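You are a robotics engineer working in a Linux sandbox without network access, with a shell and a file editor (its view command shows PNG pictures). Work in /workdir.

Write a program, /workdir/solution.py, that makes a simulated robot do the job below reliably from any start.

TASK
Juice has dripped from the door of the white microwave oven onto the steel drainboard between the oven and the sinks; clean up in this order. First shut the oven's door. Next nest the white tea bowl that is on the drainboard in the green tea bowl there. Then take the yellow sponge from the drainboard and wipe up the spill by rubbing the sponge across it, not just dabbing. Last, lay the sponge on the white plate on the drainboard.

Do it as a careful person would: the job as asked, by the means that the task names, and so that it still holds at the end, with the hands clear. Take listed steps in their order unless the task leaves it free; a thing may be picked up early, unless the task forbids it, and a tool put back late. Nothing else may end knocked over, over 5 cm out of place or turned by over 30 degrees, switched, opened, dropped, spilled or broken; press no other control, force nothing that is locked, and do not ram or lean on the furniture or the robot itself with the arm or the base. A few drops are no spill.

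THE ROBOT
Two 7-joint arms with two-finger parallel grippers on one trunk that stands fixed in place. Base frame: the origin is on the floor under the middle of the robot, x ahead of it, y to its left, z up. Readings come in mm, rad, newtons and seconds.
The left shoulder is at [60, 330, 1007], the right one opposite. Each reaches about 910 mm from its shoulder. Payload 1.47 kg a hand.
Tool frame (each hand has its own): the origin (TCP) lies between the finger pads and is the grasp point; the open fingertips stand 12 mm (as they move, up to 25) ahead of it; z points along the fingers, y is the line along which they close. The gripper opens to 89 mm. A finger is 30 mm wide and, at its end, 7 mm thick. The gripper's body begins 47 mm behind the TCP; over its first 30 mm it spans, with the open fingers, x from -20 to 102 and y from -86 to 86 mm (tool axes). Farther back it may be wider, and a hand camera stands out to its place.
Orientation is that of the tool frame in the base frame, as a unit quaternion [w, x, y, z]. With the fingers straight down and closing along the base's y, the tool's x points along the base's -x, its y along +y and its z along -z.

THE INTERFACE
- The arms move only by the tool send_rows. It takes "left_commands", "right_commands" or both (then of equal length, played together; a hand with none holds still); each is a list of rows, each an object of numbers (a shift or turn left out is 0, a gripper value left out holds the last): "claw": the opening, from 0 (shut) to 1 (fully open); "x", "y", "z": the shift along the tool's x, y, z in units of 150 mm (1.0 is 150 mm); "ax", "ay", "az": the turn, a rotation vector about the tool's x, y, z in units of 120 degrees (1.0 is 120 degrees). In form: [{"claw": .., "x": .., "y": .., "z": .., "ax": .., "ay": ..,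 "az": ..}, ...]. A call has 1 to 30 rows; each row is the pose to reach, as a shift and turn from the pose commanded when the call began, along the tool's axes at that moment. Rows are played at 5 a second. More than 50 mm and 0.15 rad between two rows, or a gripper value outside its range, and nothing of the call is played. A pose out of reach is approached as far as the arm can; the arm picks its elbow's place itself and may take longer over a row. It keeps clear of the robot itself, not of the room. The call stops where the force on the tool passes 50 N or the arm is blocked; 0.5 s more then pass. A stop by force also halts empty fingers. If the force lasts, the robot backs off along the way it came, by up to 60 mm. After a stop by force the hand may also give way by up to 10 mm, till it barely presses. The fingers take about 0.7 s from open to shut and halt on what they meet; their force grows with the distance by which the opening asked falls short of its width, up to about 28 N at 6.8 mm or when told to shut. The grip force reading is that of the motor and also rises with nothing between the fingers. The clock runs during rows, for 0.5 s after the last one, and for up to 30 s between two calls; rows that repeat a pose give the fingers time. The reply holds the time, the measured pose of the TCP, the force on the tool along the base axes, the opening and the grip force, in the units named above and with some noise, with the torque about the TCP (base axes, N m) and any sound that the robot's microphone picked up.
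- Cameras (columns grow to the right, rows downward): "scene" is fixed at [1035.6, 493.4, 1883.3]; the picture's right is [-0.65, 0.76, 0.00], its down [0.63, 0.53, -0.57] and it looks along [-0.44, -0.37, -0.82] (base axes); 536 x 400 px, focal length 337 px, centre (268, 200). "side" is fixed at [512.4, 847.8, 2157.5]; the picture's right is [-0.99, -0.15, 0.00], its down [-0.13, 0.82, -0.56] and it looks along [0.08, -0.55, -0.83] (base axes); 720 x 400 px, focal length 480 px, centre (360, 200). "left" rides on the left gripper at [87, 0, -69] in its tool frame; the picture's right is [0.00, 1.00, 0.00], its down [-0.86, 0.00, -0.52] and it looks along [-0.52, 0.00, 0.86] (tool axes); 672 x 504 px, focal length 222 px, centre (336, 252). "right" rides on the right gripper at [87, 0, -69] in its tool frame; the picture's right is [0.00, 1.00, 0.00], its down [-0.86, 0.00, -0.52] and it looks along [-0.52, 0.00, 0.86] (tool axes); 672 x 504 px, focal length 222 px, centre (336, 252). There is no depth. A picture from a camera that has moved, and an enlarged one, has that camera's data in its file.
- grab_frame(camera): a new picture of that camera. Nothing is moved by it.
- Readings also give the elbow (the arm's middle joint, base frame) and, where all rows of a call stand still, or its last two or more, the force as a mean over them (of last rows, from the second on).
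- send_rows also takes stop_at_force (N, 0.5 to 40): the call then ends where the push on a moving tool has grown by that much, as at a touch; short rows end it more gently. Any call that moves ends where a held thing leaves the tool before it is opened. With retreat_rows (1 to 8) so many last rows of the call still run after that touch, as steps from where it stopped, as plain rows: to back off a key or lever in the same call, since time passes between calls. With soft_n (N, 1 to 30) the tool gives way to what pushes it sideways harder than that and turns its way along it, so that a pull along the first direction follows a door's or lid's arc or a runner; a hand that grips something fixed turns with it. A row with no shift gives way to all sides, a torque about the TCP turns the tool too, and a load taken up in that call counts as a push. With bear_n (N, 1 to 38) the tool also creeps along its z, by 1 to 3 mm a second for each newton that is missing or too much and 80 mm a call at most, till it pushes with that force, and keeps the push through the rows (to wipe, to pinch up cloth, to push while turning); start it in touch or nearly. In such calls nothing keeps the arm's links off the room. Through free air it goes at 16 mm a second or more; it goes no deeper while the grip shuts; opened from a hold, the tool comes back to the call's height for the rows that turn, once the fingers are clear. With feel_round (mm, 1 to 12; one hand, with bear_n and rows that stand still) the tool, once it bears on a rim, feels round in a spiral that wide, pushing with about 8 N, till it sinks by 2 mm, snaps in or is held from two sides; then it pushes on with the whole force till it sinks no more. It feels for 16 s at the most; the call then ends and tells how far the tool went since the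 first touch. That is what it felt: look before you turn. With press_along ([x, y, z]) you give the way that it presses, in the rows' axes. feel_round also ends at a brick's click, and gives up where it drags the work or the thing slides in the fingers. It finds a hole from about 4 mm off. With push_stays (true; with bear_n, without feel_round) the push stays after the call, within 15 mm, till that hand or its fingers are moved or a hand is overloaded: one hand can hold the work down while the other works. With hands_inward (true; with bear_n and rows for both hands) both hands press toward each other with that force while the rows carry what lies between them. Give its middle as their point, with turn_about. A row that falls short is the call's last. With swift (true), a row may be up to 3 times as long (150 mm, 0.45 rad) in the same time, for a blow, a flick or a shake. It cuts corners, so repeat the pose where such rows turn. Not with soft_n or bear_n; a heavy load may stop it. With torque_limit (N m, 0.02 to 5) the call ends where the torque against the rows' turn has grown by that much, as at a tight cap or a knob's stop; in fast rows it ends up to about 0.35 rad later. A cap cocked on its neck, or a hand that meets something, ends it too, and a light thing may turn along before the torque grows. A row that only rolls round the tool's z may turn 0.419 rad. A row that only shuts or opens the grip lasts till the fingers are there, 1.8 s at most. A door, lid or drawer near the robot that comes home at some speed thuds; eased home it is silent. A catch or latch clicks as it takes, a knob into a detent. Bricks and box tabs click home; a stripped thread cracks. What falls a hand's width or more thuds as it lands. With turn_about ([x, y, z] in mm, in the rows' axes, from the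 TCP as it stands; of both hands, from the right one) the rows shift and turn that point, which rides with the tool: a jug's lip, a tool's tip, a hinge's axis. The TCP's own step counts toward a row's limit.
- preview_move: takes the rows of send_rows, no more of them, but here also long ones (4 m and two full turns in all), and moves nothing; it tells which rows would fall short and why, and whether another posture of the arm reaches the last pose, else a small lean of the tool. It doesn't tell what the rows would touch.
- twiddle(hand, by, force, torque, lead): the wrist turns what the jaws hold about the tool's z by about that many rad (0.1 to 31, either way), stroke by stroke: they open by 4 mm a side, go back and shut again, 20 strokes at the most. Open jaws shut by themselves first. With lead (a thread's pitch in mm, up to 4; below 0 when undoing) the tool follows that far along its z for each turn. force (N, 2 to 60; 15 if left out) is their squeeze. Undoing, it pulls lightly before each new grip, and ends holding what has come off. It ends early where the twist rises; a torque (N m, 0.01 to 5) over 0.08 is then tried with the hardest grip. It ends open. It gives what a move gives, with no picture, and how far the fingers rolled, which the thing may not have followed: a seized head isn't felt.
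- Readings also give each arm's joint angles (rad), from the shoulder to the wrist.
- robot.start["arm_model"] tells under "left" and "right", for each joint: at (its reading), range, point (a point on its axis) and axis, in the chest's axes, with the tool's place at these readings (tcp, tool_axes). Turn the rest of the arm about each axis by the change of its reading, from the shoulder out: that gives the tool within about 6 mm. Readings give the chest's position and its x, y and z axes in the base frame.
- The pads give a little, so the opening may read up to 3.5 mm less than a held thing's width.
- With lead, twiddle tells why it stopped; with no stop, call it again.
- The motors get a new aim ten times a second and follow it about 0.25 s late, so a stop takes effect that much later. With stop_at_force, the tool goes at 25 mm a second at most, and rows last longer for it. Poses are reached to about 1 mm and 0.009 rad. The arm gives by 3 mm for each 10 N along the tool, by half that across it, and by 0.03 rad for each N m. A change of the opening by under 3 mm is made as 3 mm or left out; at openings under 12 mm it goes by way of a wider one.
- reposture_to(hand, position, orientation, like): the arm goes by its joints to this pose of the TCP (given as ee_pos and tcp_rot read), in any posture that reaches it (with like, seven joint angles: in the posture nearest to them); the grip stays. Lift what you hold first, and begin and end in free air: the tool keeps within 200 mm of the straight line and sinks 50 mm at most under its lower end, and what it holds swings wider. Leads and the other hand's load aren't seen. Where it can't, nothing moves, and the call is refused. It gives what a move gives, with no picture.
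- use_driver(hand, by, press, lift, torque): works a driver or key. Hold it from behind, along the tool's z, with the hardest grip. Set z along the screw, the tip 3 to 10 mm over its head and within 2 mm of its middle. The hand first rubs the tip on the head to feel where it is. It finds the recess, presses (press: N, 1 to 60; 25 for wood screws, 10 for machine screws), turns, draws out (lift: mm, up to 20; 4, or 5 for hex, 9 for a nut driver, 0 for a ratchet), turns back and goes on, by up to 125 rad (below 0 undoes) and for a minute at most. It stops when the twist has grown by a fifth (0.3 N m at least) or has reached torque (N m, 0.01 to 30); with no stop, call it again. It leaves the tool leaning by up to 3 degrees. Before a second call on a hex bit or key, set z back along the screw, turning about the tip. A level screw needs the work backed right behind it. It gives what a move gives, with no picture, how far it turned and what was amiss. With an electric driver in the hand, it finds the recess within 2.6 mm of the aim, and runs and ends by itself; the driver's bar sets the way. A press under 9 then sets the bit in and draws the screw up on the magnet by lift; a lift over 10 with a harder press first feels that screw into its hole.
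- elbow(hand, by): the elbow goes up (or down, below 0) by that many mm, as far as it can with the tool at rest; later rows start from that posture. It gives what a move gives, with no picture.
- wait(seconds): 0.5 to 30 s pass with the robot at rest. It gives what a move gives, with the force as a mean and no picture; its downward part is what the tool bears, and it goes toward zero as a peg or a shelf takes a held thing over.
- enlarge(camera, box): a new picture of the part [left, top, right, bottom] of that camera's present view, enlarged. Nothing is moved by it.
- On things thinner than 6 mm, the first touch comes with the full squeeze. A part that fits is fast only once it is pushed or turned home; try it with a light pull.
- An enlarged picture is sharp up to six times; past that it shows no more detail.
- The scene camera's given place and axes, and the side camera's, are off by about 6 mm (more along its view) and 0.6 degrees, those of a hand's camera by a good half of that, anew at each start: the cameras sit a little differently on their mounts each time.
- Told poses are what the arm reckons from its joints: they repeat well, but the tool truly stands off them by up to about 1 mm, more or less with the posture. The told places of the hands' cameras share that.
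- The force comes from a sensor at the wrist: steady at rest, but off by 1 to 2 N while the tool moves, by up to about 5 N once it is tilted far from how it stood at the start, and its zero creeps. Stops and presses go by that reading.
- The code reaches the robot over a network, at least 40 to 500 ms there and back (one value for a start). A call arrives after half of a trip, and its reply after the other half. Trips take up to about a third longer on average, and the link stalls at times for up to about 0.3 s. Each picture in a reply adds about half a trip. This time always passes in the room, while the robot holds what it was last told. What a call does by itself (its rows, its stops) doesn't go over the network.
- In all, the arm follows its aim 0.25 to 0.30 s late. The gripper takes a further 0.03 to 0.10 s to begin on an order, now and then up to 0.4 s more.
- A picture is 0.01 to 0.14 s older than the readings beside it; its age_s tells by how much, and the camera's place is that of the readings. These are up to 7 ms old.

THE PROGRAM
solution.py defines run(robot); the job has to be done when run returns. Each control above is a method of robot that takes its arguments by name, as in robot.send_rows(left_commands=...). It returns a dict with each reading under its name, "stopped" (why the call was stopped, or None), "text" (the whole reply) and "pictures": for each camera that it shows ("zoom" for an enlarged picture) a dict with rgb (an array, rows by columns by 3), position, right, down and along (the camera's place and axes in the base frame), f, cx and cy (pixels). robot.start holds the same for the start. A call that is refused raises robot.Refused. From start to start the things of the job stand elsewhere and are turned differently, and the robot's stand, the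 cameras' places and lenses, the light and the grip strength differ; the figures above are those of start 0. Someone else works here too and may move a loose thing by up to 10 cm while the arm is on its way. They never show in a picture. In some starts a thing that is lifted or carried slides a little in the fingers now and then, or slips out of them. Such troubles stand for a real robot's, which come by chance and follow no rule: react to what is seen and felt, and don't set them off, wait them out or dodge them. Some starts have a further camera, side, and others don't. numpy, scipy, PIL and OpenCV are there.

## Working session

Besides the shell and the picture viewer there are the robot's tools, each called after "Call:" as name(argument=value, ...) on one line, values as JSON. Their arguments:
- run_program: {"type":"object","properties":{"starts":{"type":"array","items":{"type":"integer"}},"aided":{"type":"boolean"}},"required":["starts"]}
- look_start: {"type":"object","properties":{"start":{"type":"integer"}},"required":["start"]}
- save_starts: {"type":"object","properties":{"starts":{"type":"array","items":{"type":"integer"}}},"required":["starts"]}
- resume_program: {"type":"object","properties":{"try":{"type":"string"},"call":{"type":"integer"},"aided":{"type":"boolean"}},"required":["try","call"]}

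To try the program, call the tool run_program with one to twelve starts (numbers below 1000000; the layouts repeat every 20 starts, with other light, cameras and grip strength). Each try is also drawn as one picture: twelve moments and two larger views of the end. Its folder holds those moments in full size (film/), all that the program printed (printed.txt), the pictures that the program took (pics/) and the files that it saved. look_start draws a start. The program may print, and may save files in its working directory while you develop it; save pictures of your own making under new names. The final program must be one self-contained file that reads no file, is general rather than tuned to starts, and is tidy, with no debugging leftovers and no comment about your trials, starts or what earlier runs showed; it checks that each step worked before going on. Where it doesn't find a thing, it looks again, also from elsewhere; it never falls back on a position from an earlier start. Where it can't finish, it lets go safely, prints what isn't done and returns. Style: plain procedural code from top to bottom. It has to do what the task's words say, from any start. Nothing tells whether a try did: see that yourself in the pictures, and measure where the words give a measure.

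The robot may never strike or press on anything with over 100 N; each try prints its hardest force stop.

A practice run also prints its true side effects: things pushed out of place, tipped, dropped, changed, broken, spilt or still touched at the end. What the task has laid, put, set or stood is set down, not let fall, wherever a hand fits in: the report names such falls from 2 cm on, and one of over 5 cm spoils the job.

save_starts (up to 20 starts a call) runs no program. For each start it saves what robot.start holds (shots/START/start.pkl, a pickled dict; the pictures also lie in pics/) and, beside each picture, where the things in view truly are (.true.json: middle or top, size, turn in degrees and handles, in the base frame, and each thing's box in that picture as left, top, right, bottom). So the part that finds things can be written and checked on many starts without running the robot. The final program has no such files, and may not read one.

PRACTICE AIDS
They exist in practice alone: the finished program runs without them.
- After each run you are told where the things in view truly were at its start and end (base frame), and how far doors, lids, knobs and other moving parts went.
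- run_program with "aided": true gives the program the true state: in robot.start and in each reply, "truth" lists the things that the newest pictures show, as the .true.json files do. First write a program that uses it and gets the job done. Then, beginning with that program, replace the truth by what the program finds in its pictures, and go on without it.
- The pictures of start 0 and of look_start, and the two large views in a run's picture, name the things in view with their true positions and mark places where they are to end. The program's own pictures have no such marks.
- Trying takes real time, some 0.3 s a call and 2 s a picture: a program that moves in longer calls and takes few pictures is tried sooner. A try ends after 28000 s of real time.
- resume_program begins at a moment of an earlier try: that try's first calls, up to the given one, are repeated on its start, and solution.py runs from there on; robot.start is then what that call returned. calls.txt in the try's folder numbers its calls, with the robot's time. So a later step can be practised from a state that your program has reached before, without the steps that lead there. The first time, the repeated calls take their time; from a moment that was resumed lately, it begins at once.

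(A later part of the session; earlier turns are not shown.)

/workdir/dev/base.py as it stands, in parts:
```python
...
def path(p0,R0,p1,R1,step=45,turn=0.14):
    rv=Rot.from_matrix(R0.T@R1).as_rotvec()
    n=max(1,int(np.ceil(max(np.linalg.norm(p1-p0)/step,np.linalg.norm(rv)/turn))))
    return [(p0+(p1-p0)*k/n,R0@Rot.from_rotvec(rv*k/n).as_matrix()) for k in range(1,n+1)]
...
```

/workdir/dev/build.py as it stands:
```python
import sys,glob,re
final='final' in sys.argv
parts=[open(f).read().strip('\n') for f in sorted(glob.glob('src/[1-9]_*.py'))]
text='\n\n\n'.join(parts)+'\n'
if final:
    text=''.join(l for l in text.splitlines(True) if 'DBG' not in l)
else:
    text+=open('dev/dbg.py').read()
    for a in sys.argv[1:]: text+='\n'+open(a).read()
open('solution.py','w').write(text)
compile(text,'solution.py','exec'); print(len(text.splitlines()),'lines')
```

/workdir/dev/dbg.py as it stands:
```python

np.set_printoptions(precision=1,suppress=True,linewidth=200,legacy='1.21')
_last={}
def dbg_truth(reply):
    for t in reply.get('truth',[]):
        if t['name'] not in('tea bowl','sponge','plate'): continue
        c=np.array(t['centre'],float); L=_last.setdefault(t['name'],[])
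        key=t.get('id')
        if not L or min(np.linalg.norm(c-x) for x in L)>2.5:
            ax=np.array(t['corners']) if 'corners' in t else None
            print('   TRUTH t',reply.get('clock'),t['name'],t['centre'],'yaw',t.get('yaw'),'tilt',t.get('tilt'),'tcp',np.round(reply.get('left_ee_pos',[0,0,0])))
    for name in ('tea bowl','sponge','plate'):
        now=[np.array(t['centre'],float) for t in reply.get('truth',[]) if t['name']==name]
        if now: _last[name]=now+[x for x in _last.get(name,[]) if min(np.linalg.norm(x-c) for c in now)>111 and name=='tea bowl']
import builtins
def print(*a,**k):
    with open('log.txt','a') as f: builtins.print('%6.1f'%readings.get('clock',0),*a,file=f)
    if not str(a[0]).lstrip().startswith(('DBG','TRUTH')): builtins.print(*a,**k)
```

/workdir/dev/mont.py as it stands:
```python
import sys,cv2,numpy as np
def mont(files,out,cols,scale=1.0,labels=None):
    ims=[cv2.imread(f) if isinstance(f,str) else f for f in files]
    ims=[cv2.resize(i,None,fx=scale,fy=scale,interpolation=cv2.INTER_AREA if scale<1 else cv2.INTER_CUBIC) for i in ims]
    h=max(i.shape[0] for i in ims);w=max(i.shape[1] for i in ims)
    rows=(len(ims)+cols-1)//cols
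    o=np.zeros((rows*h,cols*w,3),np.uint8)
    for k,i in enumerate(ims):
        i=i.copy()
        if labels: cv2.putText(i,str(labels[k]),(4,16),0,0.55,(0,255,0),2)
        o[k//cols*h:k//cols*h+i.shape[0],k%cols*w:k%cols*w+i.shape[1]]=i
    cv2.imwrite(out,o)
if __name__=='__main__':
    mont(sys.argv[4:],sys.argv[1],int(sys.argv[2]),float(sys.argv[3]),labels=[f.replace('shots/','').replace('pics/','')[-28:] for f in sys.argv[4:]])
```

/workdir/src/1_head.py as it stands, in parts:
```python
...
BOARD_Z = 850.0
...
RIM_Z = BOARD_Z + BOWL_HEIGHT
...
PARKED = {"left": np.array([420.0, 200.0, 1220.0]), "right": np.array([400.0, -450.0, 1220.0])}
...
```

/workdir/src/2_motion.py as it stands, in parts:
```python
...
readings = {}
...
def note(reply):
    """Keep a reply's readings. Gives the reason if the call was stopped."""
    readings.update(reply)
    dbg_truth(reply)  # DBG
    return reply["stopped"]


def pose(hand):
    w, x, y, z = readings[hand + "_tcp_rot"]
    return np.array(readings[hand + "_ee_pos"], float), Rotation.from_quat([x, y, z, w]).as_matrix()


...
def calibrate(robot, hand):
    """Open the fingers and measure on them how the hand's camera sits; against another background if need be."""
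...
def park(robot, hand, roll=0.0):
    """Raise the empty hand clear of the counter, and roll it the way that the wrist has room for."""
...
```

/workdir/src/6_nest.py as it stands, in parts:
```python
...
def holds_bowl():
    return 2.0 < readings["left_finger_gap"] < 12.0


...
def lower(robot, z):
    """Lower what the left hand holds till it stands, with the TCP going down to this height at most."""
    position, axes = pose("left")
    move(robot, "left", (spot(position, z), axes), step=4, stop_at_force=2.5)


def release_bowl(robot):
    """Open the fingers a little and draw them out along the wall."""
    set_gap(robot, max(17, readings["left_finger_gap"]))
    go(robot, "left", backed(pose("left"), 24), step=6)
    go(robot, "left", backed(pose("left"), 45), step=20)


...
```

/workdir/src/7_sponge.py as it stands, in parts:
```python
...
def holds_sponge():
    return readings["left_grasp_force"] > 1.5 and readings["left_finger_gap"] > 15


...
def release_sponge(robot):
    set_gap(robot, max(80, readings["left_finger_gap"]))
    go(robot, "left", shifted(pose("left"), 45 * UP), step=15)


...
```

Call:
run_program(starts=[42,43,44,46,47,48], aided=true)

```text
start 42: the program ran to its end; ended at 181 s after 96 calls; force stops 0; side effects: none; picture: runs/012_start42/film.png
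truly, at the start (base frame, mm): microwave door middle [650.0, -353.0, 946.0], turned to 30.0 degrees (shut 0.0, open 100.0); tea bowl middle [539.0, -65.0, 877.0], turned -173.0 degrees; tea bowl middle [830.0, 110.0, 877.0], turned -102.0 degrees; sponge middle [880.0, 320.0, 868.0]; plate middle [679.0, 356.0, 864.0], turned 4.0 degrees; microwave power dial middle [710.0, -599.0, 999.0], turned to 180.0 degrees (shut 0.0, open 180.0)
truly, at the end (base frame, mm): microwave door middle [738.0, -369.0, 946.0], turned to -0.0 degrees (shut 0.0, open 100.0); tea bowl middle [827.0, 111.0, 891.0], turned -151.0 degrees; tea bowl middle [830.0, 110.0, 877.0], turned -102.0 degrees; sponge middle [679.0, 356.0, 877.0]; plate middle [679.0, 356.0, 864.0], turned 4.0 degrees; microwave power dial middle [710.0, -599.0, 999.0], turned to 180.0 degrees (shut 0.0, open 180.0)
truly, parts that move: microwave door turns from 0 (shut) to 100 (open) degrees: 30 at the start, -0 to 30 on the way, -0 at the end; microwave power dial turns from 0 (shut) to 180 (open) degrees: 180 at the start, 180 to 180 on the way, 180 at the end; microwave timer dial turns from 0 (shut) to 300 (open) degrees: 0 at the start, 0 to 0 on the way, 0 at the end; microwave turntable turns from 0 (shut) to 90 (open) degrees: 0 at the start, 0 to 0 on the way, 0 at the end; samovar switch turns from 0 (shut) to 90 (open) degrees: 0 at the start, 0 to 0 on the way, 0 at the end; samovar tap key turns from 0 (shut) to 90 (open) degrees: 0 at the start, 0 to 0 on the way, 0 at the end; glasswasher start button slides from 0 (shut) to 2 (open) mm: -0 at the start, -0 to -0 on the way, -0 at the end; glasswasher program dial turns from 0 (shut) to 240 (open) degrees: 0 at the start, 0 to 0 on the way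, 0 at the end

start 43: the program ran to its end; ended at 198 s after 104 calls; force stops 0; side effects: none; picture: runs/012_start43/film.png
truly, at the start (base frame, mm): microwave door middle [650.0, -403.0, 946.0], turned to 30.0 degrees (shut 0.0, open 100.0); tea bowl middle [582.0, -114.0, 877.0], turned 83.0 degrees; tea bowl middle [780.0, 96.0, 877.0], turned -125.0 degrees; sponge middle [880.0, 270.0, 868.0]; plate middle [623.0, 329.0, 864.0], turned -35.0 degrees; microwave power dial middle [710.0, -649.0, 999.0], turned to 180.0 degrees (shut 0.0, open 180.0)
truly, at the end (base frame, mm): microwave door middle [738.0, -419.0, 946.0], turned to -0.0 degrees (shut 0.0, open 100.0); tea bowl middle [779.0, 96.0, 891.0], turned 107.0 degrees; tea bowl middle [780.0, 96.0, 877.0], turned -125.0 degrees; sponge middle [623.0, 328.0, 877.0]; plate middle [623.0, 329.0, 864.0], turned -35.0 degrees; microwave power dial middle [710.0, -649.0, 999.0], turned to 180.0 degrees (shut 0.0, open 180.0)
truly, parts that move: microwave door turns from 0 (shut) to 100 (open) degrees: 30 at the start, -0 to 30 on the way, -0 at the end; microwave power dial turns from 0 (shut) to 180 (open) degrees: 180 at the start, 180 to 180 on the way, 180 at the end; water heater switch turns from 0 (shut) to 90 (open) degrees: 0 at the start, 0 to 0 on the way, 0 at the end; microwave timer dial turns from 0 (shut) to 300 (open) degrees: 0 at the start, 0 to 0 on the way, 0 at the end; microwave turntable turns from 0 (shut) to 90 (open) degrees: 0 at the start, 0 to 0 on the way, 0 at the end; samovar switch turns from 0 (shut) to 90 (open) degrees: 0 at the start, 0 to 0 on the way, 0 at the end; samovar tap key turns from 0 (shut) to 90 (open) degrees: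 0 at the start, 0 to 0 on the way, 0 at the end; glasswasher start button slides from 0 (shut) to 2 (open) mm: -0 at the start, -0 to -0 on the way, -0 at the end

start 44: the program ran to its end; ended at 183 s after 95 calls; force stops 0; side effects: none; picture: runs/012_start44/film.png
truly, at the start (base frame, mm): microwave door middle [650.0, -303.0, 946.0], turned to 30.0 degrees (shut 0.0, open 100.0); tea bowl middle [570.0, -10.0, 877.0], turned 40.0 degrees; tea bowl middle [830.0, 160.0, 877.0], turned -102.0 degrees; sponge middle [880.0, 370.0, 868.0]; plate middle [617.0, 459.0, 864.0], turned -1.0 degrees; microwave power dial middle [710.0, -549.0, 999.0], turned to 180.0 degrees (shut 0.0, open 180.0); microwave timer dial middle [710.0, -549.0, 902.0], turned to 0.0 degrees (shut 0.0, open 300.0)
truly, at the end (base frame, mm): microwave door middle [738.0, -319.0, 946.0], turned to -0.0 degrees (shut 0.0, open 100.0); tea bowl middle [828.0, 160.0, 892.0], turned 59.0 degrees; tea bowl middle [830.0, 160.0, 877.0], turned -103.0 degrees; sponge middle [617.0, 461.0, 877.0]; plate middle [617.0, 459.0, 864.0], turned -1.0 degrees; microwave power dial middle [710.0, -549.0, 999.0], turned to 180.0 degrees (shut 0.0, open 180.0)
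truly, parts that move: microwave door turns from 0 (shut) to 100 (open) degrees: 30 at the start, -0 to 30 on the way, -0 at the end; microwave power dial turns from 0 (shut) to 180 (open) degrees: 180 at the start, 180 to 180 on the way, 180 at the end; microwave timer dial turns from 0 (shut) to 300 (open) degrees: 0 at the start, 0 to 0 on the way, 0 at the end; microwave turntable turns from 0 (shut) to 90 (open) degrees: 0 at the start, 0 to 0 on the way, 0 at the end; samovar switch turns from 0 (shut) to 90 (open) degrees: 0 at the start, 0 to 0 on the way, 0 at the end; samovar tap key turns from 0 (shut) to 90 (open) degrees: 0 at the start, 0 to 0 on the way, 0 at the end; glasswasher start button slides from 0 (shut) to 2 (open) mm: -0 at the start, -0 to -0 on the way, -0 at the end; glasswasher program dial turns from 0 (shut) to 240 (open) degrees: 0 at the start, 0 to 0 on the way, 0 at the end

start 46: the program ran to its end; ended at 198 s after 100 calls; force stops 0; side effects: none; picture: runs/012_start46/film.png
truly, at the start (base frame, mm): microwave door middle [650.0, -253.0, 946.0], turned to 30.0 degrees (shut 0.0, open 100.0); tea bowl middle [591.0, 155.0, 877.0], turned 111.0 degrees; tea bowl middle [807.0, 297.0, 877.0], turned -2.0 degrees; sponge middle [880.0, 420.0, 868.0]; plate middle [621.0, 423.0, 864.0], turned -91.0 degrees
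truly, at the end (base frame, mm): microwave door middle [738.0, -269.0, 946.0], turned to 0.0 degrees (shut 0.0, open 100.0); tea bowl middle [805.0, 296.0, 892.0], turned 123.0 degrees; tea bowl middle [807.0, 297.0, 877.0], turned -2.0 degrees; sponge middle [622.0, 423.0, 877.0]; plate middle [621.0, 423.0, 864.0], turned -91.0 degrees; microwave power dial middle [710.0, -499.0, 999.0], turned to 180.0 degrees (shut 0.0, open 180.0); microwave timer dial middle [710.0, -499.0, 902.0], turned to 0.0 degrees (shut 0.0, open 300.0)
truly, parts that move: microwave door turns from 0 (shut) to 100 (open) degrees: 30 at the start, 0 to 30 on the way, 0 at the end; microwave power dial turns from 0 (shut) to 180 (open) degrees: 180 at the start, 180 to 180 on the way, 180 at the end; microwave timer dial turns from 0 (shut) to 300 (open) degrees: 0 at the start, 0 to 0 on the way, 0 at the end; microwave turntable turns from 0 (shut) to 90 (open) degrees: 0 at the start, 0 to 0 on the way, 0 at the end; samovar switch turns from 0 (shut) to 90 (open) degrees: 0 at the start, 0 to 0 on the way, 0 at the end; samovar tap key turns from 0 (shut) to 90 (open) degrees: 0 at the start, 0 to 0 on the way, 0 at the end; glasswasher start button slides from 0 (shut) to 2 (open) mm: -0 at the start, -0 to -0 on the way, -0 at the end; glasswasher program dial turns from 0 (shut) to 240 (open) degrees: 0 at the start, 0 to 0 on the way, 0 at the end

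start 47: the program ran to its end; ended at 195 s after 98 calls; force stops 0; side effects: none; picture: runs/012_start47/film.png
truly, at the start (base frame, mm): microwave door middle [650.0, -253.0, 946.0], turned to 30.0 degrees (shut 0.0, open 100.0); tea bowl middle [614.0, 175.0, 877.0], turned 76.0 degrees; tea bowl middle [893.0, 223.0, 877.0], turned -76.0 degrees; sponge middle [880.0, 420.0, 868.0]; plate middle [696.0, 468.0, 864.0], turned -172.0 degrees; microwave power dial middle [710.0, -499.0, 999.0], turned to 180.0 degrees (shut 0.0, open 180.0); samovar tap key middle [770.0, -780.0, 1053.0], turned to 0.0 degrees (shut 0.0, open 90.0); microwave timer dial middle [710.0, -499.0, 902.0], turned to 0.0 degrees (shut 0.0, open 300.0); filled tea ball middle [540.0, -930.0, 837.0], turned 180.0 degrees; samovar drip tray middle [690.0, -780.0, 811.0], turned -90.0 degrees; samovar switch middle [804.0, -713.0, 857.0], turned to 0.0 degrees (shut 0.0, open 90.0)
truly, at the end (base frame, mm): microwave door middle [738.0, -269.0, 946.0], turned to 0.0 degrees (shut 0.0, open 100.0); tea bowl middle [892.0, 222.0, 891.0], turned 83.0 degrees; tea bowl middle [893.0, 223.0, 877.0], turned -76.0 degrees; sponge middle [695.0, 468.0, 877.0]; plate middle [696.0, 468.0, 864.0], turned -172.0 degrees; microwave power dial middle [710.0, -499.0, 999.0], turned to 180.0 degrees (shut 0.0, open 180.0); microwave timer dial middle [710.0, -499.0, 902.0], turned to 0.0 degrees (shut 0.0, open 300.0)
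truly, parts that move: microwave door turns from 0 (shut) to 100 (open) degrees: 30 at the start, 0 to 30 on the way, 0 at the end; microwave power dial turns from 0 (shut) to 180 (open) degrees: 180 at the start, 180 to 180 on the way, 180 at the end; samovar tap key turns from 0 (shut) to 90 (open) degrees: 0 at the start, 0 to 0 on the way, 0 at the end; microwave timer dial turns from 0 (shut) to 300 (open) degrees: 0 at the start, 0 to 0 on the way, 0 at the end; samovar switch turns from 0 (shut) to 90 (open) degrees: 0 at the start, 0 to 0 on the way, 0 at the end; microwave turntable turns from 0 (shut) to 90 (open) degrees: 0 at the start, 0 to 0 on the way, 0 at the end; glasswasher start button slides from 0 (shut) to 2 (open) mm: -0 at the start, -0 to -0 on the way, -0 at the end; spray bottle trigger turns from 0 (shut) to 20 (open) degrees: -0 at the start, -0 to -0 on the way, -0 at the end

start 48: the program ran to its end; ended at 198 s after 103 calls; force stops 0; side effects: none; picture: runs/012_start48/film.png
truly, at the start (base frame, mm): microwave door middle [650.0, -353.0, 946.0], turned to 30.0 degrees (shut 0.0, open 100.0); tea bowl middle [597.0, 80.0, 877.0], turned 47.0 degrees; tea bowl middle [799.0, 94.0, 877.0], turned 107.0 degrees; sponge middle [880.0, 320.0, 868.0]; plate middle [659.0, 351.0, 864.0], turned -152.0 degrees; microwave power dial middle [710.0, -599.0, 999.0], turned to 180.0 degrees (shut 0.0, open 180.0)
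truly, at the end (base frame, mm): microwave door middle [738.0, -369.0, 946.0], turned to -0.0 degrees (shut 0.0, open 100.0); tea bowl middle [798.0, 94.0, 891.0], turned 49.0 degrees; tea bowl middle [799.0, 94.0, 877.0], turned 107.0 degrees; sponge middle [659.0, 352.0, 877.0]; plate middle [659.0, 351.0, 864.0], turned -152.0 degrees; microwave power dial middle [710.0, -599.0, 999.0], turned to 180.0 degrees (shut 0.0, open 180.0)
truly, parts that move: microwave door turns from 0 (shut) to 100 (open) degrees: 30 at the start, -0 to 30 on the way, -0 at the end; microwave power dial turns from 0 (shut) to 180 (open) degrees: 180 at the start, 180 to 180 on the way, 180 at the end; microwave timer dial turns from 0 (shut) to 300 (open) degrees: 0 at the start, 0 to 0 on the way, 0 at the end; microwave turntable turns from 0 (shut) to 90 (open) degrees: 0 at the start, 0 to 0 on the way, 0 at the end; samovar switch turns from 0 (shut) to 90 (open) degrees: 0 at the start, 0 to 0 on the way, 0 at the end; samovar tap key turns from 0 (shut) to 90 (open) degrees: 0 at the start, 0 to 0 on the way, 0 at the end; glasswasher start button slides from 0 (shut) to 2 (open) mm: -0 at the start, -0 to -0 on the way, -0 at the end; glasswasher program dial turns from 0 (shut) to 240 (open) degrees: 0 at the start, 0 to 0 on the way, 0 at the end
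```

```bash
cd /workdir; cat > src/8_run.py <<'E'
# ---------------------------------------------------------------- the job

def let_go(robot):
    """Set down what the left hand still holds, and take both hands clear."""
    for hand in ("left", "right"):
        try:
            if hand == "left" and holds_bowl():
                lower(robot, RIM_Z)
                release_bowl(robot)
            elif hand == "left" and holds_sponge():
                lower(robot, BOARD_Z + 33)
                release_sponge(robot)
            if np.linalg.norm(pose(hand)[0] - PARKED[hand]) > 20:
                park(robot, hand)
        except (Unfinished, robot.Refused) as reason:
            print(f"The {hand} hand could not be taken clear: {reason}")


def run(robot):
    note(robot.start)
    kitchen = dict.fromkeys(("oven", "white", "green", "last green", "plate", "sponge", "spill", "juice"))
    kitchen.update(others=[], nested=False)
    to_do = ["shut the oven's door", "nest the tea bowls", "wipe up the juice and lay the sponge on the plate"]
    try:
        calibrate(robot, "right")
        calibrate(robot, "left")
        for step in (shut_door, nest_bowls, wipe_and_lay):
            step(robot, kitchen)
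            print("Done:", to_do.pop(0))
    except (Unfinished, robot.Refused) as reason:
        print(f"Not done: {'; '.join(to_do)} ({reason})")
    let_go(robot)
E
cat >> dev/dbg.py <<'E'
def print(*a,**k):
    with open('log.txt','a') as f: builtins.print('%6.1f'%readings.get('clock',0),*a,file=f)
    if not str(a[0]).lstrip().startswith(('DBG','TRUTH','Done')): builtins.print(*a,**k)
E
cat > dev/sl.sh <<'E'
#!/bin/bash
# summary of logs: dev/sl.sh 013
for d in runs/$1_start*; do l=$d/log.txt
echo "$(basename $d) surveys $(grep -c 'DBG survey' $l) notseen $(grep -c 'not seen' $l) rubs $(grep -c 'DBG rubbed' $l) juice $(grep 'DBG juice' $l | awk '{printf "%s/%s ",$4,$5}') stops: $(grep 'DBG stopped' $l | grep -v 'changed by as much' | cut -c1-150 | tr '\n' '|') $(grep 'DBG true' $l | cut -c17-60 | tr '\n' '|')"
done
E
chmod +x dev/sl.sh; dev/sl.sh 012; python3 dev/build.py
```

```text
012_start42 surveys 3 notseen 0 rubs 3 juice 2554/1.0 2762/1.0 0/0.98 0/1.0  stops:  [([827.0, 111.0, 891.0], 5), ([830.0, 110.0,|
012_start43 surveys 3 notseen 0 rubs 4 juice 2691/1.0 2933/1.0 0/0.98 0/1.0  stops:  [([779.0, 96.0, 891.0], 1), ([780.0, 96.0, 8|
012_start44 surveys 3 notseen 0 rubs 3 juice 2792/1.0 2795/1.0 0/0.96 0/1.0  stops:  [([828.0, 160.0, 892.0], 4), ([830.0, 160.0,|
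012_start46 surveys 3 notseen 0 rubs 3 juice 2784/0.96 2758/1.0 0/0.94 0/0.98 0/1.0  stops:  [([805.0, 296.0, 892.0], 3), ([807.0, 297.0,|
012_start47 surveys 3 notseen 0 rubs 3 juice 2768/0.94 2742/1.0 0/0.91 0/0.98 0/1.0  stops:  [([892.0, 222.0, 891.0], 2), ([893.0, 223.0,|
012_start48 surveys 3 notseen 0 rubs 4 juice 2793/0.97 2832/1.0 0/0.98 0/1.0  stops:  [([798.0, 94.0, 891.0], 3), ([799.0, 94.0, 8|
1256 lines
```

Call:
run_program(starts=[49,50,51,52,53,54,55,56,57,58,59], aided=true)

```text
start 49: the program ran to its end; ended at 192 s after 100 calls; force stops 0; side effects: none; picture: runs/013_start49/film.png
truly, at the start (base frame, mm): microwave door middle [650.0, -303.0, 946.0], turned to 30.0 degrees (shut 0.0, open 100.0); tea bowl middle [537.0, 171.0, 877.0], turned -94.0 degrees; tea bowl middle [714.0, 188.0, 877.0], turned -23.0 degrees; sponge middle [880.0, 370.0, 868.0]; plate middle [603.0, 409.0, 864.0], turned -82.0 degrees; microwave power dial middle [710.0, -549.0, 999.0], turned to 180.0 degrees (shut 0.0, open 180.0)
truly, at the end (base frame, mm): microwave door middle [738.0, -319.0, 946.0], turned to -0.0 degrees (shut 0.0, open 100.0); tea bowl middle [714.0, 187.0, 889.0], turned -101.0 degrees; tea bowl middle [714.0, 187.0, 877.0], turned -23.0 degrees; sponge middle [603.0, 409.0, 877.0]; plate middle [603.0, 409.0, 864.0], turned -82.0 degrees; microwave power dial middle [710.0, -549.0, 999.0], turned to 180.0 degrees (shut 0.0, open 180.0)
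truly, parts that move: microwave door turns from 0 (shut) to 100 (open) degrees: 30 at the start, -0 to 30 on the way, -0 at the end; microwave power dial turns from 0 (shut) to 180 (open) degrees: 180 at the start, 180 to 180 on the way, 180 at the end; microwave timer dial turns from 0 (shut) to 300 (open) degrees: 0 at the start, 0 to 0 on the way, 0 at the end; microwave turntable turns from 0 (shut) to 90 (open) degrees: 0 at the start, 0 to 0 on the way, 0 at the end; samovar switch turns from 0 (shut) to 90 (open) degrees: 0 at the start, 0 to 0 on the way, 0 at the end; samovar tap key turns from 0 (shut) to 90 (open) degrees: 0 at the start, 0 to 0 on the way, 0 at the end; glasswasher start button slides from 0 (shut) to 2 (open) mm: -0 at the start, -0 to -0 on the way, -0 at the end; glasswasher program dial turns from 0 (shut) to 240 (open) degrees: 0 at the start, 0 to 0 on the way, 0 at the end

start 50: the program ran to its end; ended at 184 s after 97 calls; force stops 0; side effects: none; picture: runs/013_start50/film.png
truly, at the start (base frame, mm): microwave door middle [650.0, -303.0, 946.0], turned to 30.0 degrees (shut 0.0, open 100.0); tea bowl middle [593.0, 137.0, 877.0], turned -148.0 degrees; tea bowl middle [757.0, 213.0, 877.0], turned -85.0 degrees; sponge middle [880.0, 370.0, 868.0]; plate middle [618.0, 433.0, 864.0], turned -30.0 degrees; microwave power dial middle [710.0, -549.0, 999.0], turned to 180.0 degrees (shut 0.0, open 180.0); microwave timer dial middle [710.0, -549.0, 902.0], turned to 0.0 degrees (shut 0.0, open 300.0)
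truly, at the end (base frame, mm): microwave door middle [738.0, -319.0, 946.0], turned to -0.0 degrees (shut 0.0, open 100.0); tea bowl middle [755.0, 213.0, 891.0], turned -141.0 degrees; tea bowl middle [757.0, 213.0, 877.0], turned -85.0 degrees; sponge middle [618.0, 432.0, 877.0]; plate middle [618.0, 433.0, 864.0], turned -30.0 degrees; microwave power dial middle [710.0, -549.0, 999.0], turned to 180.0 degrees (shut 0.0, open 180.0)
truly, parts that move: microwave door turns from 0 (shut) to 100 (open) degrees: 30 at the start, -0 to 30 on the way, -0 at the end; microwave power dial turns from 0 (shut) to 180 (open) degrees: 180 at the start, 180 to 180 on the way, 180 at the end; microwave timer dial turns from 0 (shut) to 300 (open) degrees: 0 at the start, 0 to 0 on the way, 0 at the end; microwave turntable turns from 0 (shut) to 90 (open) degrees: 0 at the start, 0 to 0 on the way, 0 at the end; samovar switch turns from 0 (shut) to 90 (open) degrees: 0 at the start, 0 to 0 on the way, 0 at the end; samovar tap key turns from 0 (shut) to 90 (open) degrees: 0 at the start, 0 to 0 on the way, 0 at the end; glasswasher start button slides from 0 (shut) to 2 (open) mm: -0 at the start, -0 to -0 on the way, -0 at the end; glasswasher program dial turns from 0 (shut) to 240 (open) degrees: 0 at the start, 0 to 0 on the way, 0 at the end

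start 51: the program ran to its end; ended at 196 s after 99 calls; force stops 0; side effects: none; picture: runs/013_start51/film.png
truly, at the start (base frame, mm): microwave door middle [650.0, -353.0, 946.0], turned to 30.0 degrees (shut 0.0, open 100.0); tea bowl middle [552.0, 13.0, 877.0], turned -63.0 degrees; tea bowl middle [773.0, 89.0, 877.0], turned -94.0 degrees; sponge middle [880.0, 320.0, 868.0]; plate middle [630.0, 281.0, 864.0], turned 80.0 degrees; microwave power dial middle [710.0, -599.0, 999.0], turned to 180.0 degrees (shut 0.0, open 180.0)
truly, at the end (base frame, mm): microwave door middle [738.0, -369.0, 946.0], turned to -0.0 degrees (shut 0.0, open 100.0); tea bowl middle [772.0, 89.0, 891.0], turned -44.0 degrees; tea bowl middle [773.0, 89.0, 877.0], turned -94.0 degrees; sponge middle [631.0, 279.0, 877.0]; plate middle [630.0, 281.0, 864.0], turned 80.0 degrees; microwave power dial middle [710.0, -599.0, 999.0], turned to 180.0 degrees (shut 0.0, open 180.0)
truly, parts that move: microwave door turns from 0 (shut) to 100 (open) degrees: 30 at the start, -0 to 30 on the way, -0 at the end; microwave power dial turns from 0 (shut) to 180 (open) degrees: 180 at the start, 180 to 180 on the way, 180 at the end; water heater switch turns from 0 (shut) to 90 (open) degrees: 0 at the start, 0 to 0 on the way, 0 at the end; microwave timer dial turns from 0 (shut) to 300 (open) degrees: 0 at the start, 0 to 0 on the way, 0 at the end; microwave turntable turns from 0 (shut) to 90 (open) degrees: 0 at the start, 0 to 0 on the way, 0 at the end; samovar switch turns from 0 (shut) to 90 (open) degrees: 0 at the start, 0 to 0 on the way, 0 at the end; samovar tap key turns from 0 (shut) to 90 (open) degrees: 0 at the start, 0 to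 0 on the way, 0 at the end; glasswasher start button slides from 0 (shut) to 2 (open) mm: -0 at the start, -0 to -0 on the way, -0 at the end

start 52: the program ran to its end; ended at 192 s after 98 calls; force stops 0; side effects: none; picture: runs/013_start52/film.png
truly, at the start (base frame, mm): microwave door middle [650.0, -303.0, 946.0], turned to 30.0 degrees (shut 0.0, open 100.0); tea bowl middle [570.0, 131.0, 877.0], turned 136.0 degrees; tea bowl middle [789.0, 134.0, 877.0], turned -8.0 degrees; sponge middle [880.0, 370.0, 868.0]; plate middle [611.0, 430.0, 864.0], turned -61.0 degrees; microwave power dial middle [710.0, -549.0, 999.0], turned to 180.0 degrees (shut 0.0, open 180.0); microwave timer dial middle [710.0, -549.0, 902.0], turned to 0.0 degrees (shut 0.0, open 300.0)
truly, at the end (base frame, mm): microwave door middle [738.0, -319.0, 946.0], turned to -0.0 degrees (shut 0.0, open 100.0); tea bowl middle [789.0, 134.0, 889.0], turned 141.0 degrees; tea bowl middle [789.0, 134.0, 877.0], turned -8.0 degrees; sponge middle [611.0, 429.0, 877.0]; plate middle [611.0, 430.0, 864.0], turned -61.0 degrees; microwave power dial middle [710.0, -549.0, 999.0], turned to 180.0 degrees (shut 0.0, open 180.0)
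truly, parts that move: microwave door turns from 0 (shut) to 100 (open) degrees: 30 at the start, -0 to 30 on the way, -0 at the end; microwave power dial turns from 0 (shut) to 180 (open) degrees: 180 at the start, 180 to 180 on the way, 180 at the end; microwave timer dial turns from 0 (shut) to 300 (open) degrees: 0 at the start, 0 to 0 on the way, 0 at the end; microwave turntable turns from 0 (shut) to 90 (open) degrees: 0 at the start, 0 to 0 on the way, 0 at the end; samovar switch turns from 0 (shut) to 90 (open) degrees: 0 at the start, 0 to 0 on the way, 0 at the end; samovar tap key turns from 0 (shut) to 90 (open) degrees: 0 at the start, 0 to 0 on the way, 0 at the end; glasswasher start button slides from 0 (shut) to 2 (open) mm: -0 at the start, -0 to -0 on the way, -0 at the end; glasswasher program dial turns from 0 (shut) to 240 (open) degrees: 0 at the start, 0 to 0 on the way, 0 at the end

start 53: the program ran to its end; ended at 228 s after 101 calls; force stops 0; side effects: none; picture: runs/013_start53/film.png
truly, at the start (base frame, mm): microwave door middle [650.0, -303.0, 946.0], turned to 30.0 degrees (shut 0.0, open 100.0); tea bowl middle [568.0, 84.0, 877.0], turned 112.0 degrees; tea bowl middle [830.0, 160.0, 877.0], turned -102.0 degrees; sponge middle [880.0, 370.0, 868.0]; plate middle [617.0, 276.0, 864.0], turned -179.0 degrees; microwave power dial middle [710.0, -549.0, 999.0], turned to 180.0 degrees (shut 0.0, open 180.0)
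truly, at the end (base frame, mm): microwave door middle [738.0, -319.0, 946.0], turned to -0.0 degrees (shut 0.0, open 100.0); tea bowl middle [828.0, 159.0, 890.0], turned 122.0 degrees; tea bowl middle [830.0, 160.0, 877.0], turned -102.0 degrees; sponge middle [618.0, 277.0, 877.0]; plate middle [617.0, 276.0, 864.0], turned -179.0 degrees; microwave power dial middle [710.0, -549.0, 999.0], turned to 180.0 degrees (shut 0.0, open 180.0)
truly, parts that move: microwave door turns from 0 (shut) to 100 (open) degrees: 30 at the start, -0 to 30 on the way, -0 at the end; microwave power dial turns from 0 (shut) to 180 (open) degrees: 180 at the start, 180 to 180 on the way, 180 at the end; microwave timer dial turns from 0 (shut) to 300 (open) degrees: 0 at the start, 0 to 0 on the way, 0 at the end; microwave turntable turns from 0 (shut) to 90 (open) degrees: 0 at the start, 0 to 0 on the way, 0 at the end; samovar switch turns from 0 (shut) to 90 (open) degrees: 0 at the start, 0 to 0 on the way, 0 at the end; samovar tap key turns from 0 (shut) to 90 (open) degrees: 0 at the start, 0 to 0 on the way, 0 at the end; glasswasher start button slides from 0 (shut) to 2 (open) mm: -0 at the start, -0 to -0 on the way, -0 at the end; glasswasher program dial turns from 0 (shut) to 240 (open) degrees: 0 at the start, 0 to 0 on the way, 0 at the end

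start 54: the program ran to its end; ended at 184 s after 97 calls; force stops 0; side effects: none; picture: runs/013_start54/film.png
truly, at the start (base frame, mm): microwave door middle [650.0, -253.0, 946.0], turned to 30.0 degrees (shut 0.0, open 100.0); tea bowl middle [578.0, 181.0, 877.0], turned 135.0 degrees; tea bowl middle [830.0, 210.0, 877.0], turned -102.0 degrees; sponge middle [880.0, 420.0, 868.0]; plate middle [634.0, 434.0, 864.0], turned 35.0 degrees; microwave power dial middle [710.0, -499.0, 999.0], turned to 180.0 degrees (shut 0.0, open 180.0); microwave timer dial middle [710.0, -499.0, 902.0], turned to 0.0 degrees (shut 0.0, open 300.0)
truly, at the end (base frame, mm): microwave door middle [738.0, -269.0, 946.0], turned to -0.0 degrees (shut 0.0, open 100.0); tea bowl middle [830.0, 210.0, 889.0], turned 145.0 degrees; tea bowl middle [830.0, 210.0, 877.0], turned -103.0 degrees; sponge middle [635.0, 435.0, 877.0]; plate middle [634.0, 434.0, 864.0], turned 35.0 degrees; microwave power dial middle [710.0, -499.0, 999.0], turned to 180.0 degrees (shut 0.0, open 180.0); microwave timer dial middle [710.0, -499.0, 902.0], turned to 0.0 degrees (shut 0.0, open 300.0)
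truly, parts that move: microwave door turns from 0 (shut) to 100 (open) degrees: 30 at the start, 0 to 30 on the way, -0 at the end; microwave power dial turns from 0 (shut) to 180 (open) degrees: 180 at the start, 180 to 180 on the way, 180 at the end; microwave timer dial turns from 0 (shut) to 300 (open) degrees: 0 at the start, 0 to 0 on the way, 0 at the end; microwave turntable turns from 0 (shut) to 90 (open) degrees: 0 at the start, 0 to 0 on the way, 0 at the end; samovar switch turns from 0 (shut) to 90 (open) degrees: 0 at the start, 0 to 0 on the way, 0 at the end; samovar tap key turns from 0 (shut) to 90 (open) degrees: 0 at the start, 0 to 0 on the way, 0 at the end; glasswasher start button slides from 0 (shut) to 2 (open) mm: -0 at the start, -0 to -0 on the way, -0 at the end; glasswasher program dial turns from 0 (shut) to 240 (open) degrees: 0 at the start, 0 to 0 on the way, 0 at the end

start 55: the program ran to its end; ended at 184 s after 101 calls; force stops 0; side effects: none; picture: runs/013_start55/film.png
truly, at the start (base frame, mm): microwave door middle [650.0, -303.0, 946.0], turned to 30.0 degrees (shut 0.0, open 100.0); tea bowl middle [649.0, 137.0, 877.0], turned 173.0 degrees; tea bowl middle [830.0, 160.0, 877.0], turned -102.0 degrees; sponge middle [880.0, 370.0, 868.0]; plate middle [620.0, 412.0, 864.0], turned -142.0 degrees; microwave power dial middle [710.0, -549.0, 999.0], turned to 180.0 degrees (shut 0.0, open 180.0)
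truly, at the end (base frame, mm): microwave door middle [738.0, -319.0, 946.0], turned to -0.0 degrees (shut 0.0, open 100.0); tea bowl middle [828.0, 160.0, 890.0], turned 176.0 degrees; tea bowl middle [830.0, 160.0, 877.0], turned -102.0 degrees; sponge middle [621.0, 411.0, 877.0]; plate middle [620.0, 412.0, 864.0], turned -142.0 degrees; microwave power dial middle [710.0, -549.0, 999.0], turned to 180.0 degrees (shut 0.0, open 180.0)
truly, parts that move: microwave door turns from 0 (shut) to 100 (open) degrees: 30 at the start, 0 to 30 on the way, -0 at the end; microwave power dial turns from 0 (shut) to 180 (open) degrees: 180 at the start, 180 to 180 on the way, 180 at the end; microwave timer dial turns from 0 (shut) to 300 (open) degrees: 0 at the start, 0 to 0 on the way, 0 at the end; microwave turntable turns from 0 (shut) to 90 (open) degrees: 0 at the start, 0 to 0 on the way, 0 at the end; samovar switch turns from 0 (shut) to 90 (open) degrees: 0 at the start, 0 to 0 on the way, 0 at the end; samovar tap key turns from 0 (shut) to 90 (open) degrees: 0 at the start, 0 to 0 on the way, 0 at the end; glasswasher start button slides from 0 (shut) to 2 (open) mm: -0 at the start, -0 to -0 on the way, -0 at the end; spray bottle trigger turns from 0 (shut) to 20 (open) degrees: -0 at the start, -0 to -0 on the way, -0 at the end

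start 56: the program ran to its end; ended at 236 s after 104 calls; force stops 0; side effects: none; picture: runs/013_start56/film.png
truly, at the start (base frame, mm): microwave door middle [650.0, -353.0, 946.0], turned to 30.0 degrees (shut 0.0, open 100.0); tea bowl middle [568.0, -88.0, 877.0], turned 28.0 degrees; tea bowl middle [886.0, 180.0, 877.0], turned 80.0 degrees; sponge middle [880.0, 320.0, 868.0]; plate middle [604.0, 335.0, 864.0], turned 152.0 degrees; microwave power dial middle [710.0, -599.0, 999.0], turned to 180.0 degrees (shut 0.0, open 180.0); microwave timer dial middle [710.0, -599.0, 902.0], turned to 0.0 degrees (shut 0.0, open 300.0)
truly, at the end (base frame, mm): microwave door middle [738.0, -369.0, 946.0], turned to 0.0 degrees (shut 0.0, open 100.0); tea bowl middle [883.0, 179.0, 891.0], turned 53.0 degrees; tea bowl middle [886.0, 180.0, 877.0], turned 80.0 degrees; sponge middle [605.0, 335.0, 877.0]; plate middle [604.0, 335.0, 864.0], turned 152.0 degrees; microwave power dial middle [710.0, -599.0, 999.0], turned to 180.0 degrees (shut 0.0, open 180.0)
truly, parts that move: microwave door turns from 0 (shut) to 100 (open) degrees: 30 at the start, 0 to 30 on the way, 0 at the end; microwave power dial turns from 0 (shut) to 180 (open) degrees: 180 at the start, 180 to 180 on the way, 180 at the end; microwave timer dial turns from 0 (shut) to 300 (open) degrees: 0 at the start, 0 to 0 on the way, 0 at the end; microwave turntable turns from 0 (shut) to 90 (open) degrees: 0 at the start, 0 to 0 on the way, 0 at the end; samovar switch turns from 0 (shut) to 90 (open) degrees: 0 at the start, 0 to 0 on the way, 0 at the end; samovar tap key turns from 0 (shut) to 90 (open) degrees: 0 at the start, 0 to 0 on the way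, 0 at the end; glasswasher start button slides from 0 (shut) to 2 (open) mm: -0 at the start, -0 to -0 on the way, -0 at the end; glasswasher program dial turns from 0 (shut) to 240 (open) degrees: 0 at the start, 0 to 0 on the way, 0 at the end

start 57: the program ran to its end; ended at 211 s after 102 calls; force stops 0; side effects: none; picture: runs/013_start57/film.png
truly, at the start (base frame, mm): microwave door middle [650.0, -303.0, 946.0], turned to 30.0 degrees (shut 0.0, open 100.0); tea bowl middle [578.0, 122.0, 877.0], turned 147.0 degrees; tea bowl middle [846.0, 226.0, 877.0], turned -174.0 degrees; sponge middle [880.0, 370.0, 868.0]; plate middle [614.0, 393.0, 864.0], turned -145.0 degrees; microwave power dial middle [710.0, -549.0, 999.0], turned to 180.0 degrees (shut 0.0, open 180.0); microwave timer dial middle [710.0, -549.0, 902.0], turned to 0.0 degrees (shut 0.0, open 300.0)
truly, at the end (base frame, mm): microwave door middle [738.0, -319.0, 946.0], turned to -0.0 degrees (shut 0.0, open 100.0); tea bowl middle [844.0, 227.0, 891.0], turned 160.0 degrees; tea bowl middle [846.0, 226.0, 877.0], turned -175.0 degrees; sponge middle [615.0, 395.0, 877.0]; plate middle [614.0, 393.0, 864.0], turned -145.0 degrees; microwave power dial middle [710.0, -549.0, 999.0], turned to 180.0 degrees (shut 0.0, open 180.0)
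truly, parts that move: microwave door turns from 0 (shut) to 100 (open) degrees: 30 at the start, -0 to 30 on the way, -0 at the end; microwave power dial turns from 0 (shut) to 180 (open) degrees: 180 at the start, 180 to 180 on the way, 180 at the end; microwave timer dial turns from 0 (shut) to 300 (open) degrees: 0 at the start, 0 to 0 on the way, 0 at the end; microwave turntable turns from 0 (shut) to 90 (open) degrees: 0 at the start, 0 to 0 on the way, 0 at the end; samovar switch turns from 0 (shut) to 90 (open) degrees: 0 at the start, 0 to 0 on the way, 0 at the end; samovar tap key turns from 0 (shut) to 90 (open) degrees: 0 at the start, 0 to 0 on the way, 0 at the end; glasswasher start button slides from 0 (shut) to 2 (open) mm: -0 at the start, -0 to -0 on the way, -0 at the end; glasswasher program dial turns from 0 (shut) to 240 (open) degrees: 0 at the start, 0 to 0 on the way, 0 at the end

start 58: the program ran to its end; ended at 190 s after 100 calls; force stops 0; side effects: none; picture: runs/013_start58/film.png
truly, at the start (base frame, mm): microwave door middle [650.0, -303.0, 946.0], turned to 30.0 degrees (shut 0.0, open 100.0); tea bowl middle [562.0, 20.0, 877.0], turned 164.0 degrees; tea bowl middle [728.0, 160.0, 877.0], turned 4.0 degrees; sponge middle [880.0, 370.0, 868.0]; plate middle [700.0, 368.0, 864.0], turned 77.0 degrees; microwave power dial middle [710.0, -549.0, 999.0], turned to 180.0 degrees (shut 0.0, open 180.0); microwave timer dial middle [710.0, -549.0, 902.0], turned to 0.0 degrees (shut 0.0, open 300.0)
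truly, at the end (base frame, mm): microwave door middle [738.0, -319.0, 946.0], turned to -0.0 degrees (shut 0.0, open 100.0); tea bowl middle [727.0, 160.0, 889.0], turned -178.0 degrees; tea bowl middle [728.0, 160.0, 877.0], turned 4.0 degrees; sponge middle [701.0, 367.0, 877.0]; plate middle [700.0, 368.0, 864.0], turned 77.0 degrees; microwave power dial middle [710.0, -549.0, 999.0], turned to 180.0 degrees (shut 0.0, open 180.0)
truly, parts that move: microwave door turns from 0 (shut) to 100 (open) degrees: 30 at the start, -0 to 30 on the way, -0 at the end; microwave power dial turns from 0 (shut) to 180 (open) degrees: 180 at the start, 180 to 180 on the way, 180 at the end; microwave timer dial turns from 0 (shut) to 300 (open) degrees: 0 at the start, 0 to 0 on the way, 0 at the end; microwave turntable turns from 0 (shut) to 90 (open) degrees: 0 at the start, 0 to 0 on the way, 0 at the end; samovar switch turns from 0 (shut) to 90 (open) degrees: 0 at the start, 0 to 0 on the way, 0 at the end; samovar tap key turns from 0 (shut) to 90 (open) degrees: 0 at the start, 0 to 0 on the way, 0 at the end; glasswasher start button slides from 0 (shut) to 2 (open) mm: -0 at the start, -0 to -0 on the way, -0 at the end; glasswasher program dial turns from 0 (shut) to 240 (open) degrees: 0 at the start, 0 to 0 on the way, 0 at the end

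start 59: the program ran to its end; ended at 187 s after 99 calls; force stops 0; side effects: none; picture: runs/013_start59/film.png
truly, at the start (base frame, mm): microwave door middle [650.0, -303.0, 946.0], turned to 30.0 degrees (shut 0.0, open 100.0); tea bowl middle [575.0, 83.0, 877.0], turned -176.0 degrees; tea bowl middle [792.0, 154.0, 877.0], turned 55.0 degrees; sponge middle [880.0, 370.0, 868.0]; plate middle [636.0, 420.0, 864.0], turned 73.0 degrees; microwave power dial middle [710.0, -549.0, 999.0], turned to 180.0 degrees (shut 0.0, open 180.0); microwave timer dial middle [710.0, -549.0, 902.0], turned to 0.0 degrees (shut 0.0, open 300.0)
truly, at the end (base frame, mm): microwave door middle [738.0, -319.0, 946.0], turned to -0.0 degrees (shut 0.0, open 100.0); tea bowl middle [791.0, 154.0, 889.0], turned -164.0 degrees; tea bowl middle [792.0, 154.0, 877.0], turned 55.0 degrees; sponge middle [637.0, 419.0, 877.0]; plate middle [636.0, 420.0, 864.0], turned 73.0 degrees; microwave power dial middle [710.0, -549.0, 999.0], turned to 180.0 degrees (shut 0.0, open 180.0)
truly, parts that move: microwave door turns from 0 (shut) to 100 (open) degrees: 30 at the start, -0 to 30 on the way, -0 at the end; microwave power dial turns from 0 (shut) to 180 (open) degrees: 180 at the start, 180 to 180 on the way, 180 at the end; microwave timer dial turns from 0 (shut) to 300 (open) degrees: 0 at the start, 0 to 0 on the way, 0 at the end; microwave turntable turns from 0 (shut) to 90 (open) degrees: 0 at the start, 0 to 0 on the way, 0 at the end; samovar switch turns from 0 (shut) to 90 (open) degrees: 0 at the start, 0 to 0 on the way, 0 at the end; samovar tap key turns from 0 (shut) to 90 (open) degrees: 0 at the start, 0 to 0 on the way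, 0 at the end; glasswasher start button slides from 0 (shut) to 2 (open) mm: -0 at the start, -0 to -0 on the way, -0 at the end; glasswasher program dial turns from 0 (shut) to 240 (open) degrees: 0 at the start, 0 to 0 on the way, 0 at the end
```

```bash
cd /workdir; dev/sl.sh 013 | cut -c1-150; for d in runs/01[23]_start*; do echo -n "$(basename $d): "; grep "DBG held" $d/log.txt | sed 's/.*off//' | tr '\n' ' ' | tr -s ' '; grep "DBG laid" $d/log.txt | cut -c16-35; done
```

```text
013_start49 surveys 3 notseen 0 rubs 3 juice 2809/1.0 2823/1.0 0/0.92 0/0.98 0/1.0  stops:  [([714.0, 187.0, 889.0], 0), ([714.0, 187.0,|
013_start50 surveys 3 notseen 0 rubs 3 juice 2800/0.99 2795/1.0 0/0.91 0/0.97 0/1.0  stops:  [([755.0, 213.0, 891.0], 3), ([757.0, 213.0,|
013_start51 surveys 3 notseen 0 rubs 3 juice 2862/1.0 2894/1.0 0/0.97 0/1.0  stops:  [([772.0, 89.0, 891.0], 2), ([773.0, 89.0, 8|
013_start52 surveys 3 notseen 0 rubs 3 juice 2779/1.0 2789/1.0 0/0.97 0/1.0  stops:  [([789.0, 134.0, 889.0], 0), ([789.0, 134.0,|
013_start53 surveys 3 notseen 0 rubs 3 juice 2688/1.0 2894/1.0 0/0.99 0/1.0  stops:  [([828.0, 159.0, 890.0], 3), ([830.0, 160.0,|
013_start54 surveys 3 notseen 0 rubs 3 juice 2823/1.0 2789/1.0 0/0.99 0/1.0  stops:  [([830.0, 210.0, 889.0], 0), ([830.0, 210.0,|
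013_start55 surveys 3 notseen 0 rubs 3 juice 2695/0.93 2722/1.0 0/0.95 0/0.98 0/1.0  stops:  [([828.0, 160.0, 890.0], 3), ([830.0, 160.0,|
013_start56 surveys 5 notseen 0 rubs 3 juice 2580/1.0 2593/1.0 0/0.99 0/1.0 0/1.0 0/1.0  stops:  [([883.0, 179.0, 891.0], 5), ([886.0, 180.0,|
013_start57 surveys 3 notseen 0 rubs 3 juice 2784/1.0 2738/1.0 0/0.96 0/1.0  stops:  [([844.0, 227.0, 891.0], 4), ([846.0, 226.0,|
013_start58 surveys 3 notseen 0 rubs 3 juice 2720/1.0 2804/1.0 0/0.98 0/1.0  stops:  [([727.0, 160.0, 889.0], 0), ([728.0, 160.0,|
013_start59 surveys 3 notseen 0 rubs 4 juice 2807/1.0 2825/1.0 0/0.98 0/1.0  stops:  [([791.0, 154.0, 889.0], 0), ([792.0, 154.0,|
012_start42:  [0.9 1.3 0.3] 6.2 [0.3 1.3 0. ] 6.2 [0.3 1.3 0.5] 6.2  [-0.  -0.   3.3] [-
012_start43:  [-0.3 1.2 0.8] 4.3 [0.5 2.1 0.7] 3.2 [0. 1.7 3.6] 3.2  [ 0.5 -0.7  4.4] [0
012_start44:  [1.3 1.7 0.9] 7.6 [ 1.9 3. -1. ] 7.6 [0.8 1.9 1.1] 7.6  [0.1 0.2 3.8] [-1.4
012_start46:  [1.5 2.2 2.3] 3.2 [2.4 3.4 0.5] 3.2 [1.6 2.7 3.1] 3.2  [0.5 0.2 4.3] [-0.7
012_start47:  [1.3 1.8 0.3] 2.9 [0.4 1.4 1.2] 2.9 [0.6 0.4 0.5] 2.9  [-0.1 -0.7  3.7] [-
012_start48:  [0.9 2.4 3.1] 7.1 [1.5 3.5 0.7] 7.1 [0.2 2.5 3. ] 7.1  [-0.  -0.1  4.1] [-
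013_start49:  [-0. 1.9 2.6] 2.8 [0.8 2.7 1.4] 2.8 [0.7 3. 1.3] 2.8  [ 0.1 -0.7  3.1] [-
013_start50:  [2.4 2.8 1.3] 5.3 [2.3 3.4 0.9] 5.3 [1.5 1.9 3.7] 5.3  [ 0.4 -0.2  2.5] [-
013_start51:  [1.2 2.2 1.1] 6.8 [1.3 3.3 0. ] 6.8 [0.4 1.9 3.2] 5.7  [-0.5 -0.3  3.5] [-
013_start52:  [0.8 2.5 1.7] 5.6 [1.2 2.8 1.4] 5.6 [1.1 2.6 1.6] 5.6  [-0.3  0.2  3.7] [0
013_start53:  [1.4 1.5 1.2] 6.5 [1.1 1.4 1.3] 6.5 [0.6 1.2 1.7] 6.5  [ 0.2 -0.1  2.9] [-
013_start54:  [ 0.9 2. -0.2] 7.3 [0.9 1.8 0.2] 7.3 [1.2 1.7 1.6] 6.8  [ 0.9 -0.2  3.5] [-
013_start55:  [1.3 2.4 1.3] 6.8 [1. 1.9 1.6] 6.8 [1.7 2.5 2.2] 6.8  [ 0.6 -0.9  2.9] [-
013_start56:  [1.4 1.4 2.3] 6.4 [3.3 2.5 0.4] 6.4 [1.4 1.4 2.7] 6.4  [ 0.2 -0.1  3.9] [0
013_start57:  [0.8 1.7 0.7] 6.8 [0.6 2.3 1.2] 5.4 [0.3 1.8 2.4] 5.4  [0.4 0.7 2.9] [0.2 
013_start58:  [0.9 0.9 0.8] 5.5 [0.5 1. 1.9] 5.5 [0.7 1.5 1.5] 5.5  [0.9 0.5 3.6] [-0.6
013_start59:  [1.7 2. 0.2] 6.4 [ 1.9 2.6 -0.1] 6.4 [2.1 1.8 0.4] 6.4  [ 1.  -0.1  3.4] [-
```

```bash
cd /workdir; tail -22 runs/013_start56/log.txt | cut -c1-110; python3 - <<'E'
import glob,cv2,sys
sys.path.insert(0,'dev')
from mont import mont
ims=[];L=[]
for n in (49,51,53,56,58,59):
    fs=sorted(glob.glob(f'runs/013_start{n}/pics/*left.png'))
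    f=fs[-5] if n==56 else fs[-1]
    ims.append(cv2.imread(f)[20:300,120:560]);L.append(n)
mont(ims,'dev/m1.png',3,1,L)
E
```

```text
 214.4 DBG rim 97.0 [607.9 334.6 883.3] 0.89
 214.4 DBG rim 55.5 [954.3 -47.1 931.9] 0.78
 214.4 DBG rim 55.5 [886.5 178.6 918.8] 0.78
 214.4 DBG rim 55.5 [602.2 324.3 899.7] 0.61
 214.4 DBG shades [-0.02, 0.01, 0.0]
 214.4 DBG juice 0 1.0 [[648.7737750115366, -100.67148379007585], [790.7737750115366, 29.328516209924146]]
 214.4 DBG survey ['sponge'] True
 222.7 DBG rim 97.0 [609.2 333.8 883.9] 0.87
 222.7 DBG rim 55.5 [887.1 178.3 918.5] 0.82
 222.7 DBG rim 55.5 [956.8 -48.  931.6] 0.74
 222.7 DBG rim 55.5 [606.2 311.4 895.3] 0.6
 222.7 DBG shades [0.0, -0.02, 0.0]
 222.7 DBG juice 0 1.0 [[648.7737750115366, -100.67148379007585], [790.7737750115366, 29.328516209924146]]
 222.7 DBG survey ['sponge'] True
 231.4 DBG rim 97.0 [608.  335.5 881.1] 0.82
 231.4 DBG rim 55.5 [889.7 178.1 916. ] 0.81
 231.4 DBG rim 55.5 [959.4 -49.5 929.2] 0.76
 231.4 DBG shades [-0.01, -0.02]
 231.4 DBG sponge [610.  335.2 878.4   0.9   0.   -0. ] 1.9 [28, 36]
 231.4 DBG juice 0 1.0 [[648.7737750115366, -100.67148379007585], [790.7737750115366, 29.328516209924146]]
 231.4 DBG survey [] True
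 231.4 Done: wipe up the juice and lay the sponge on the plate
```

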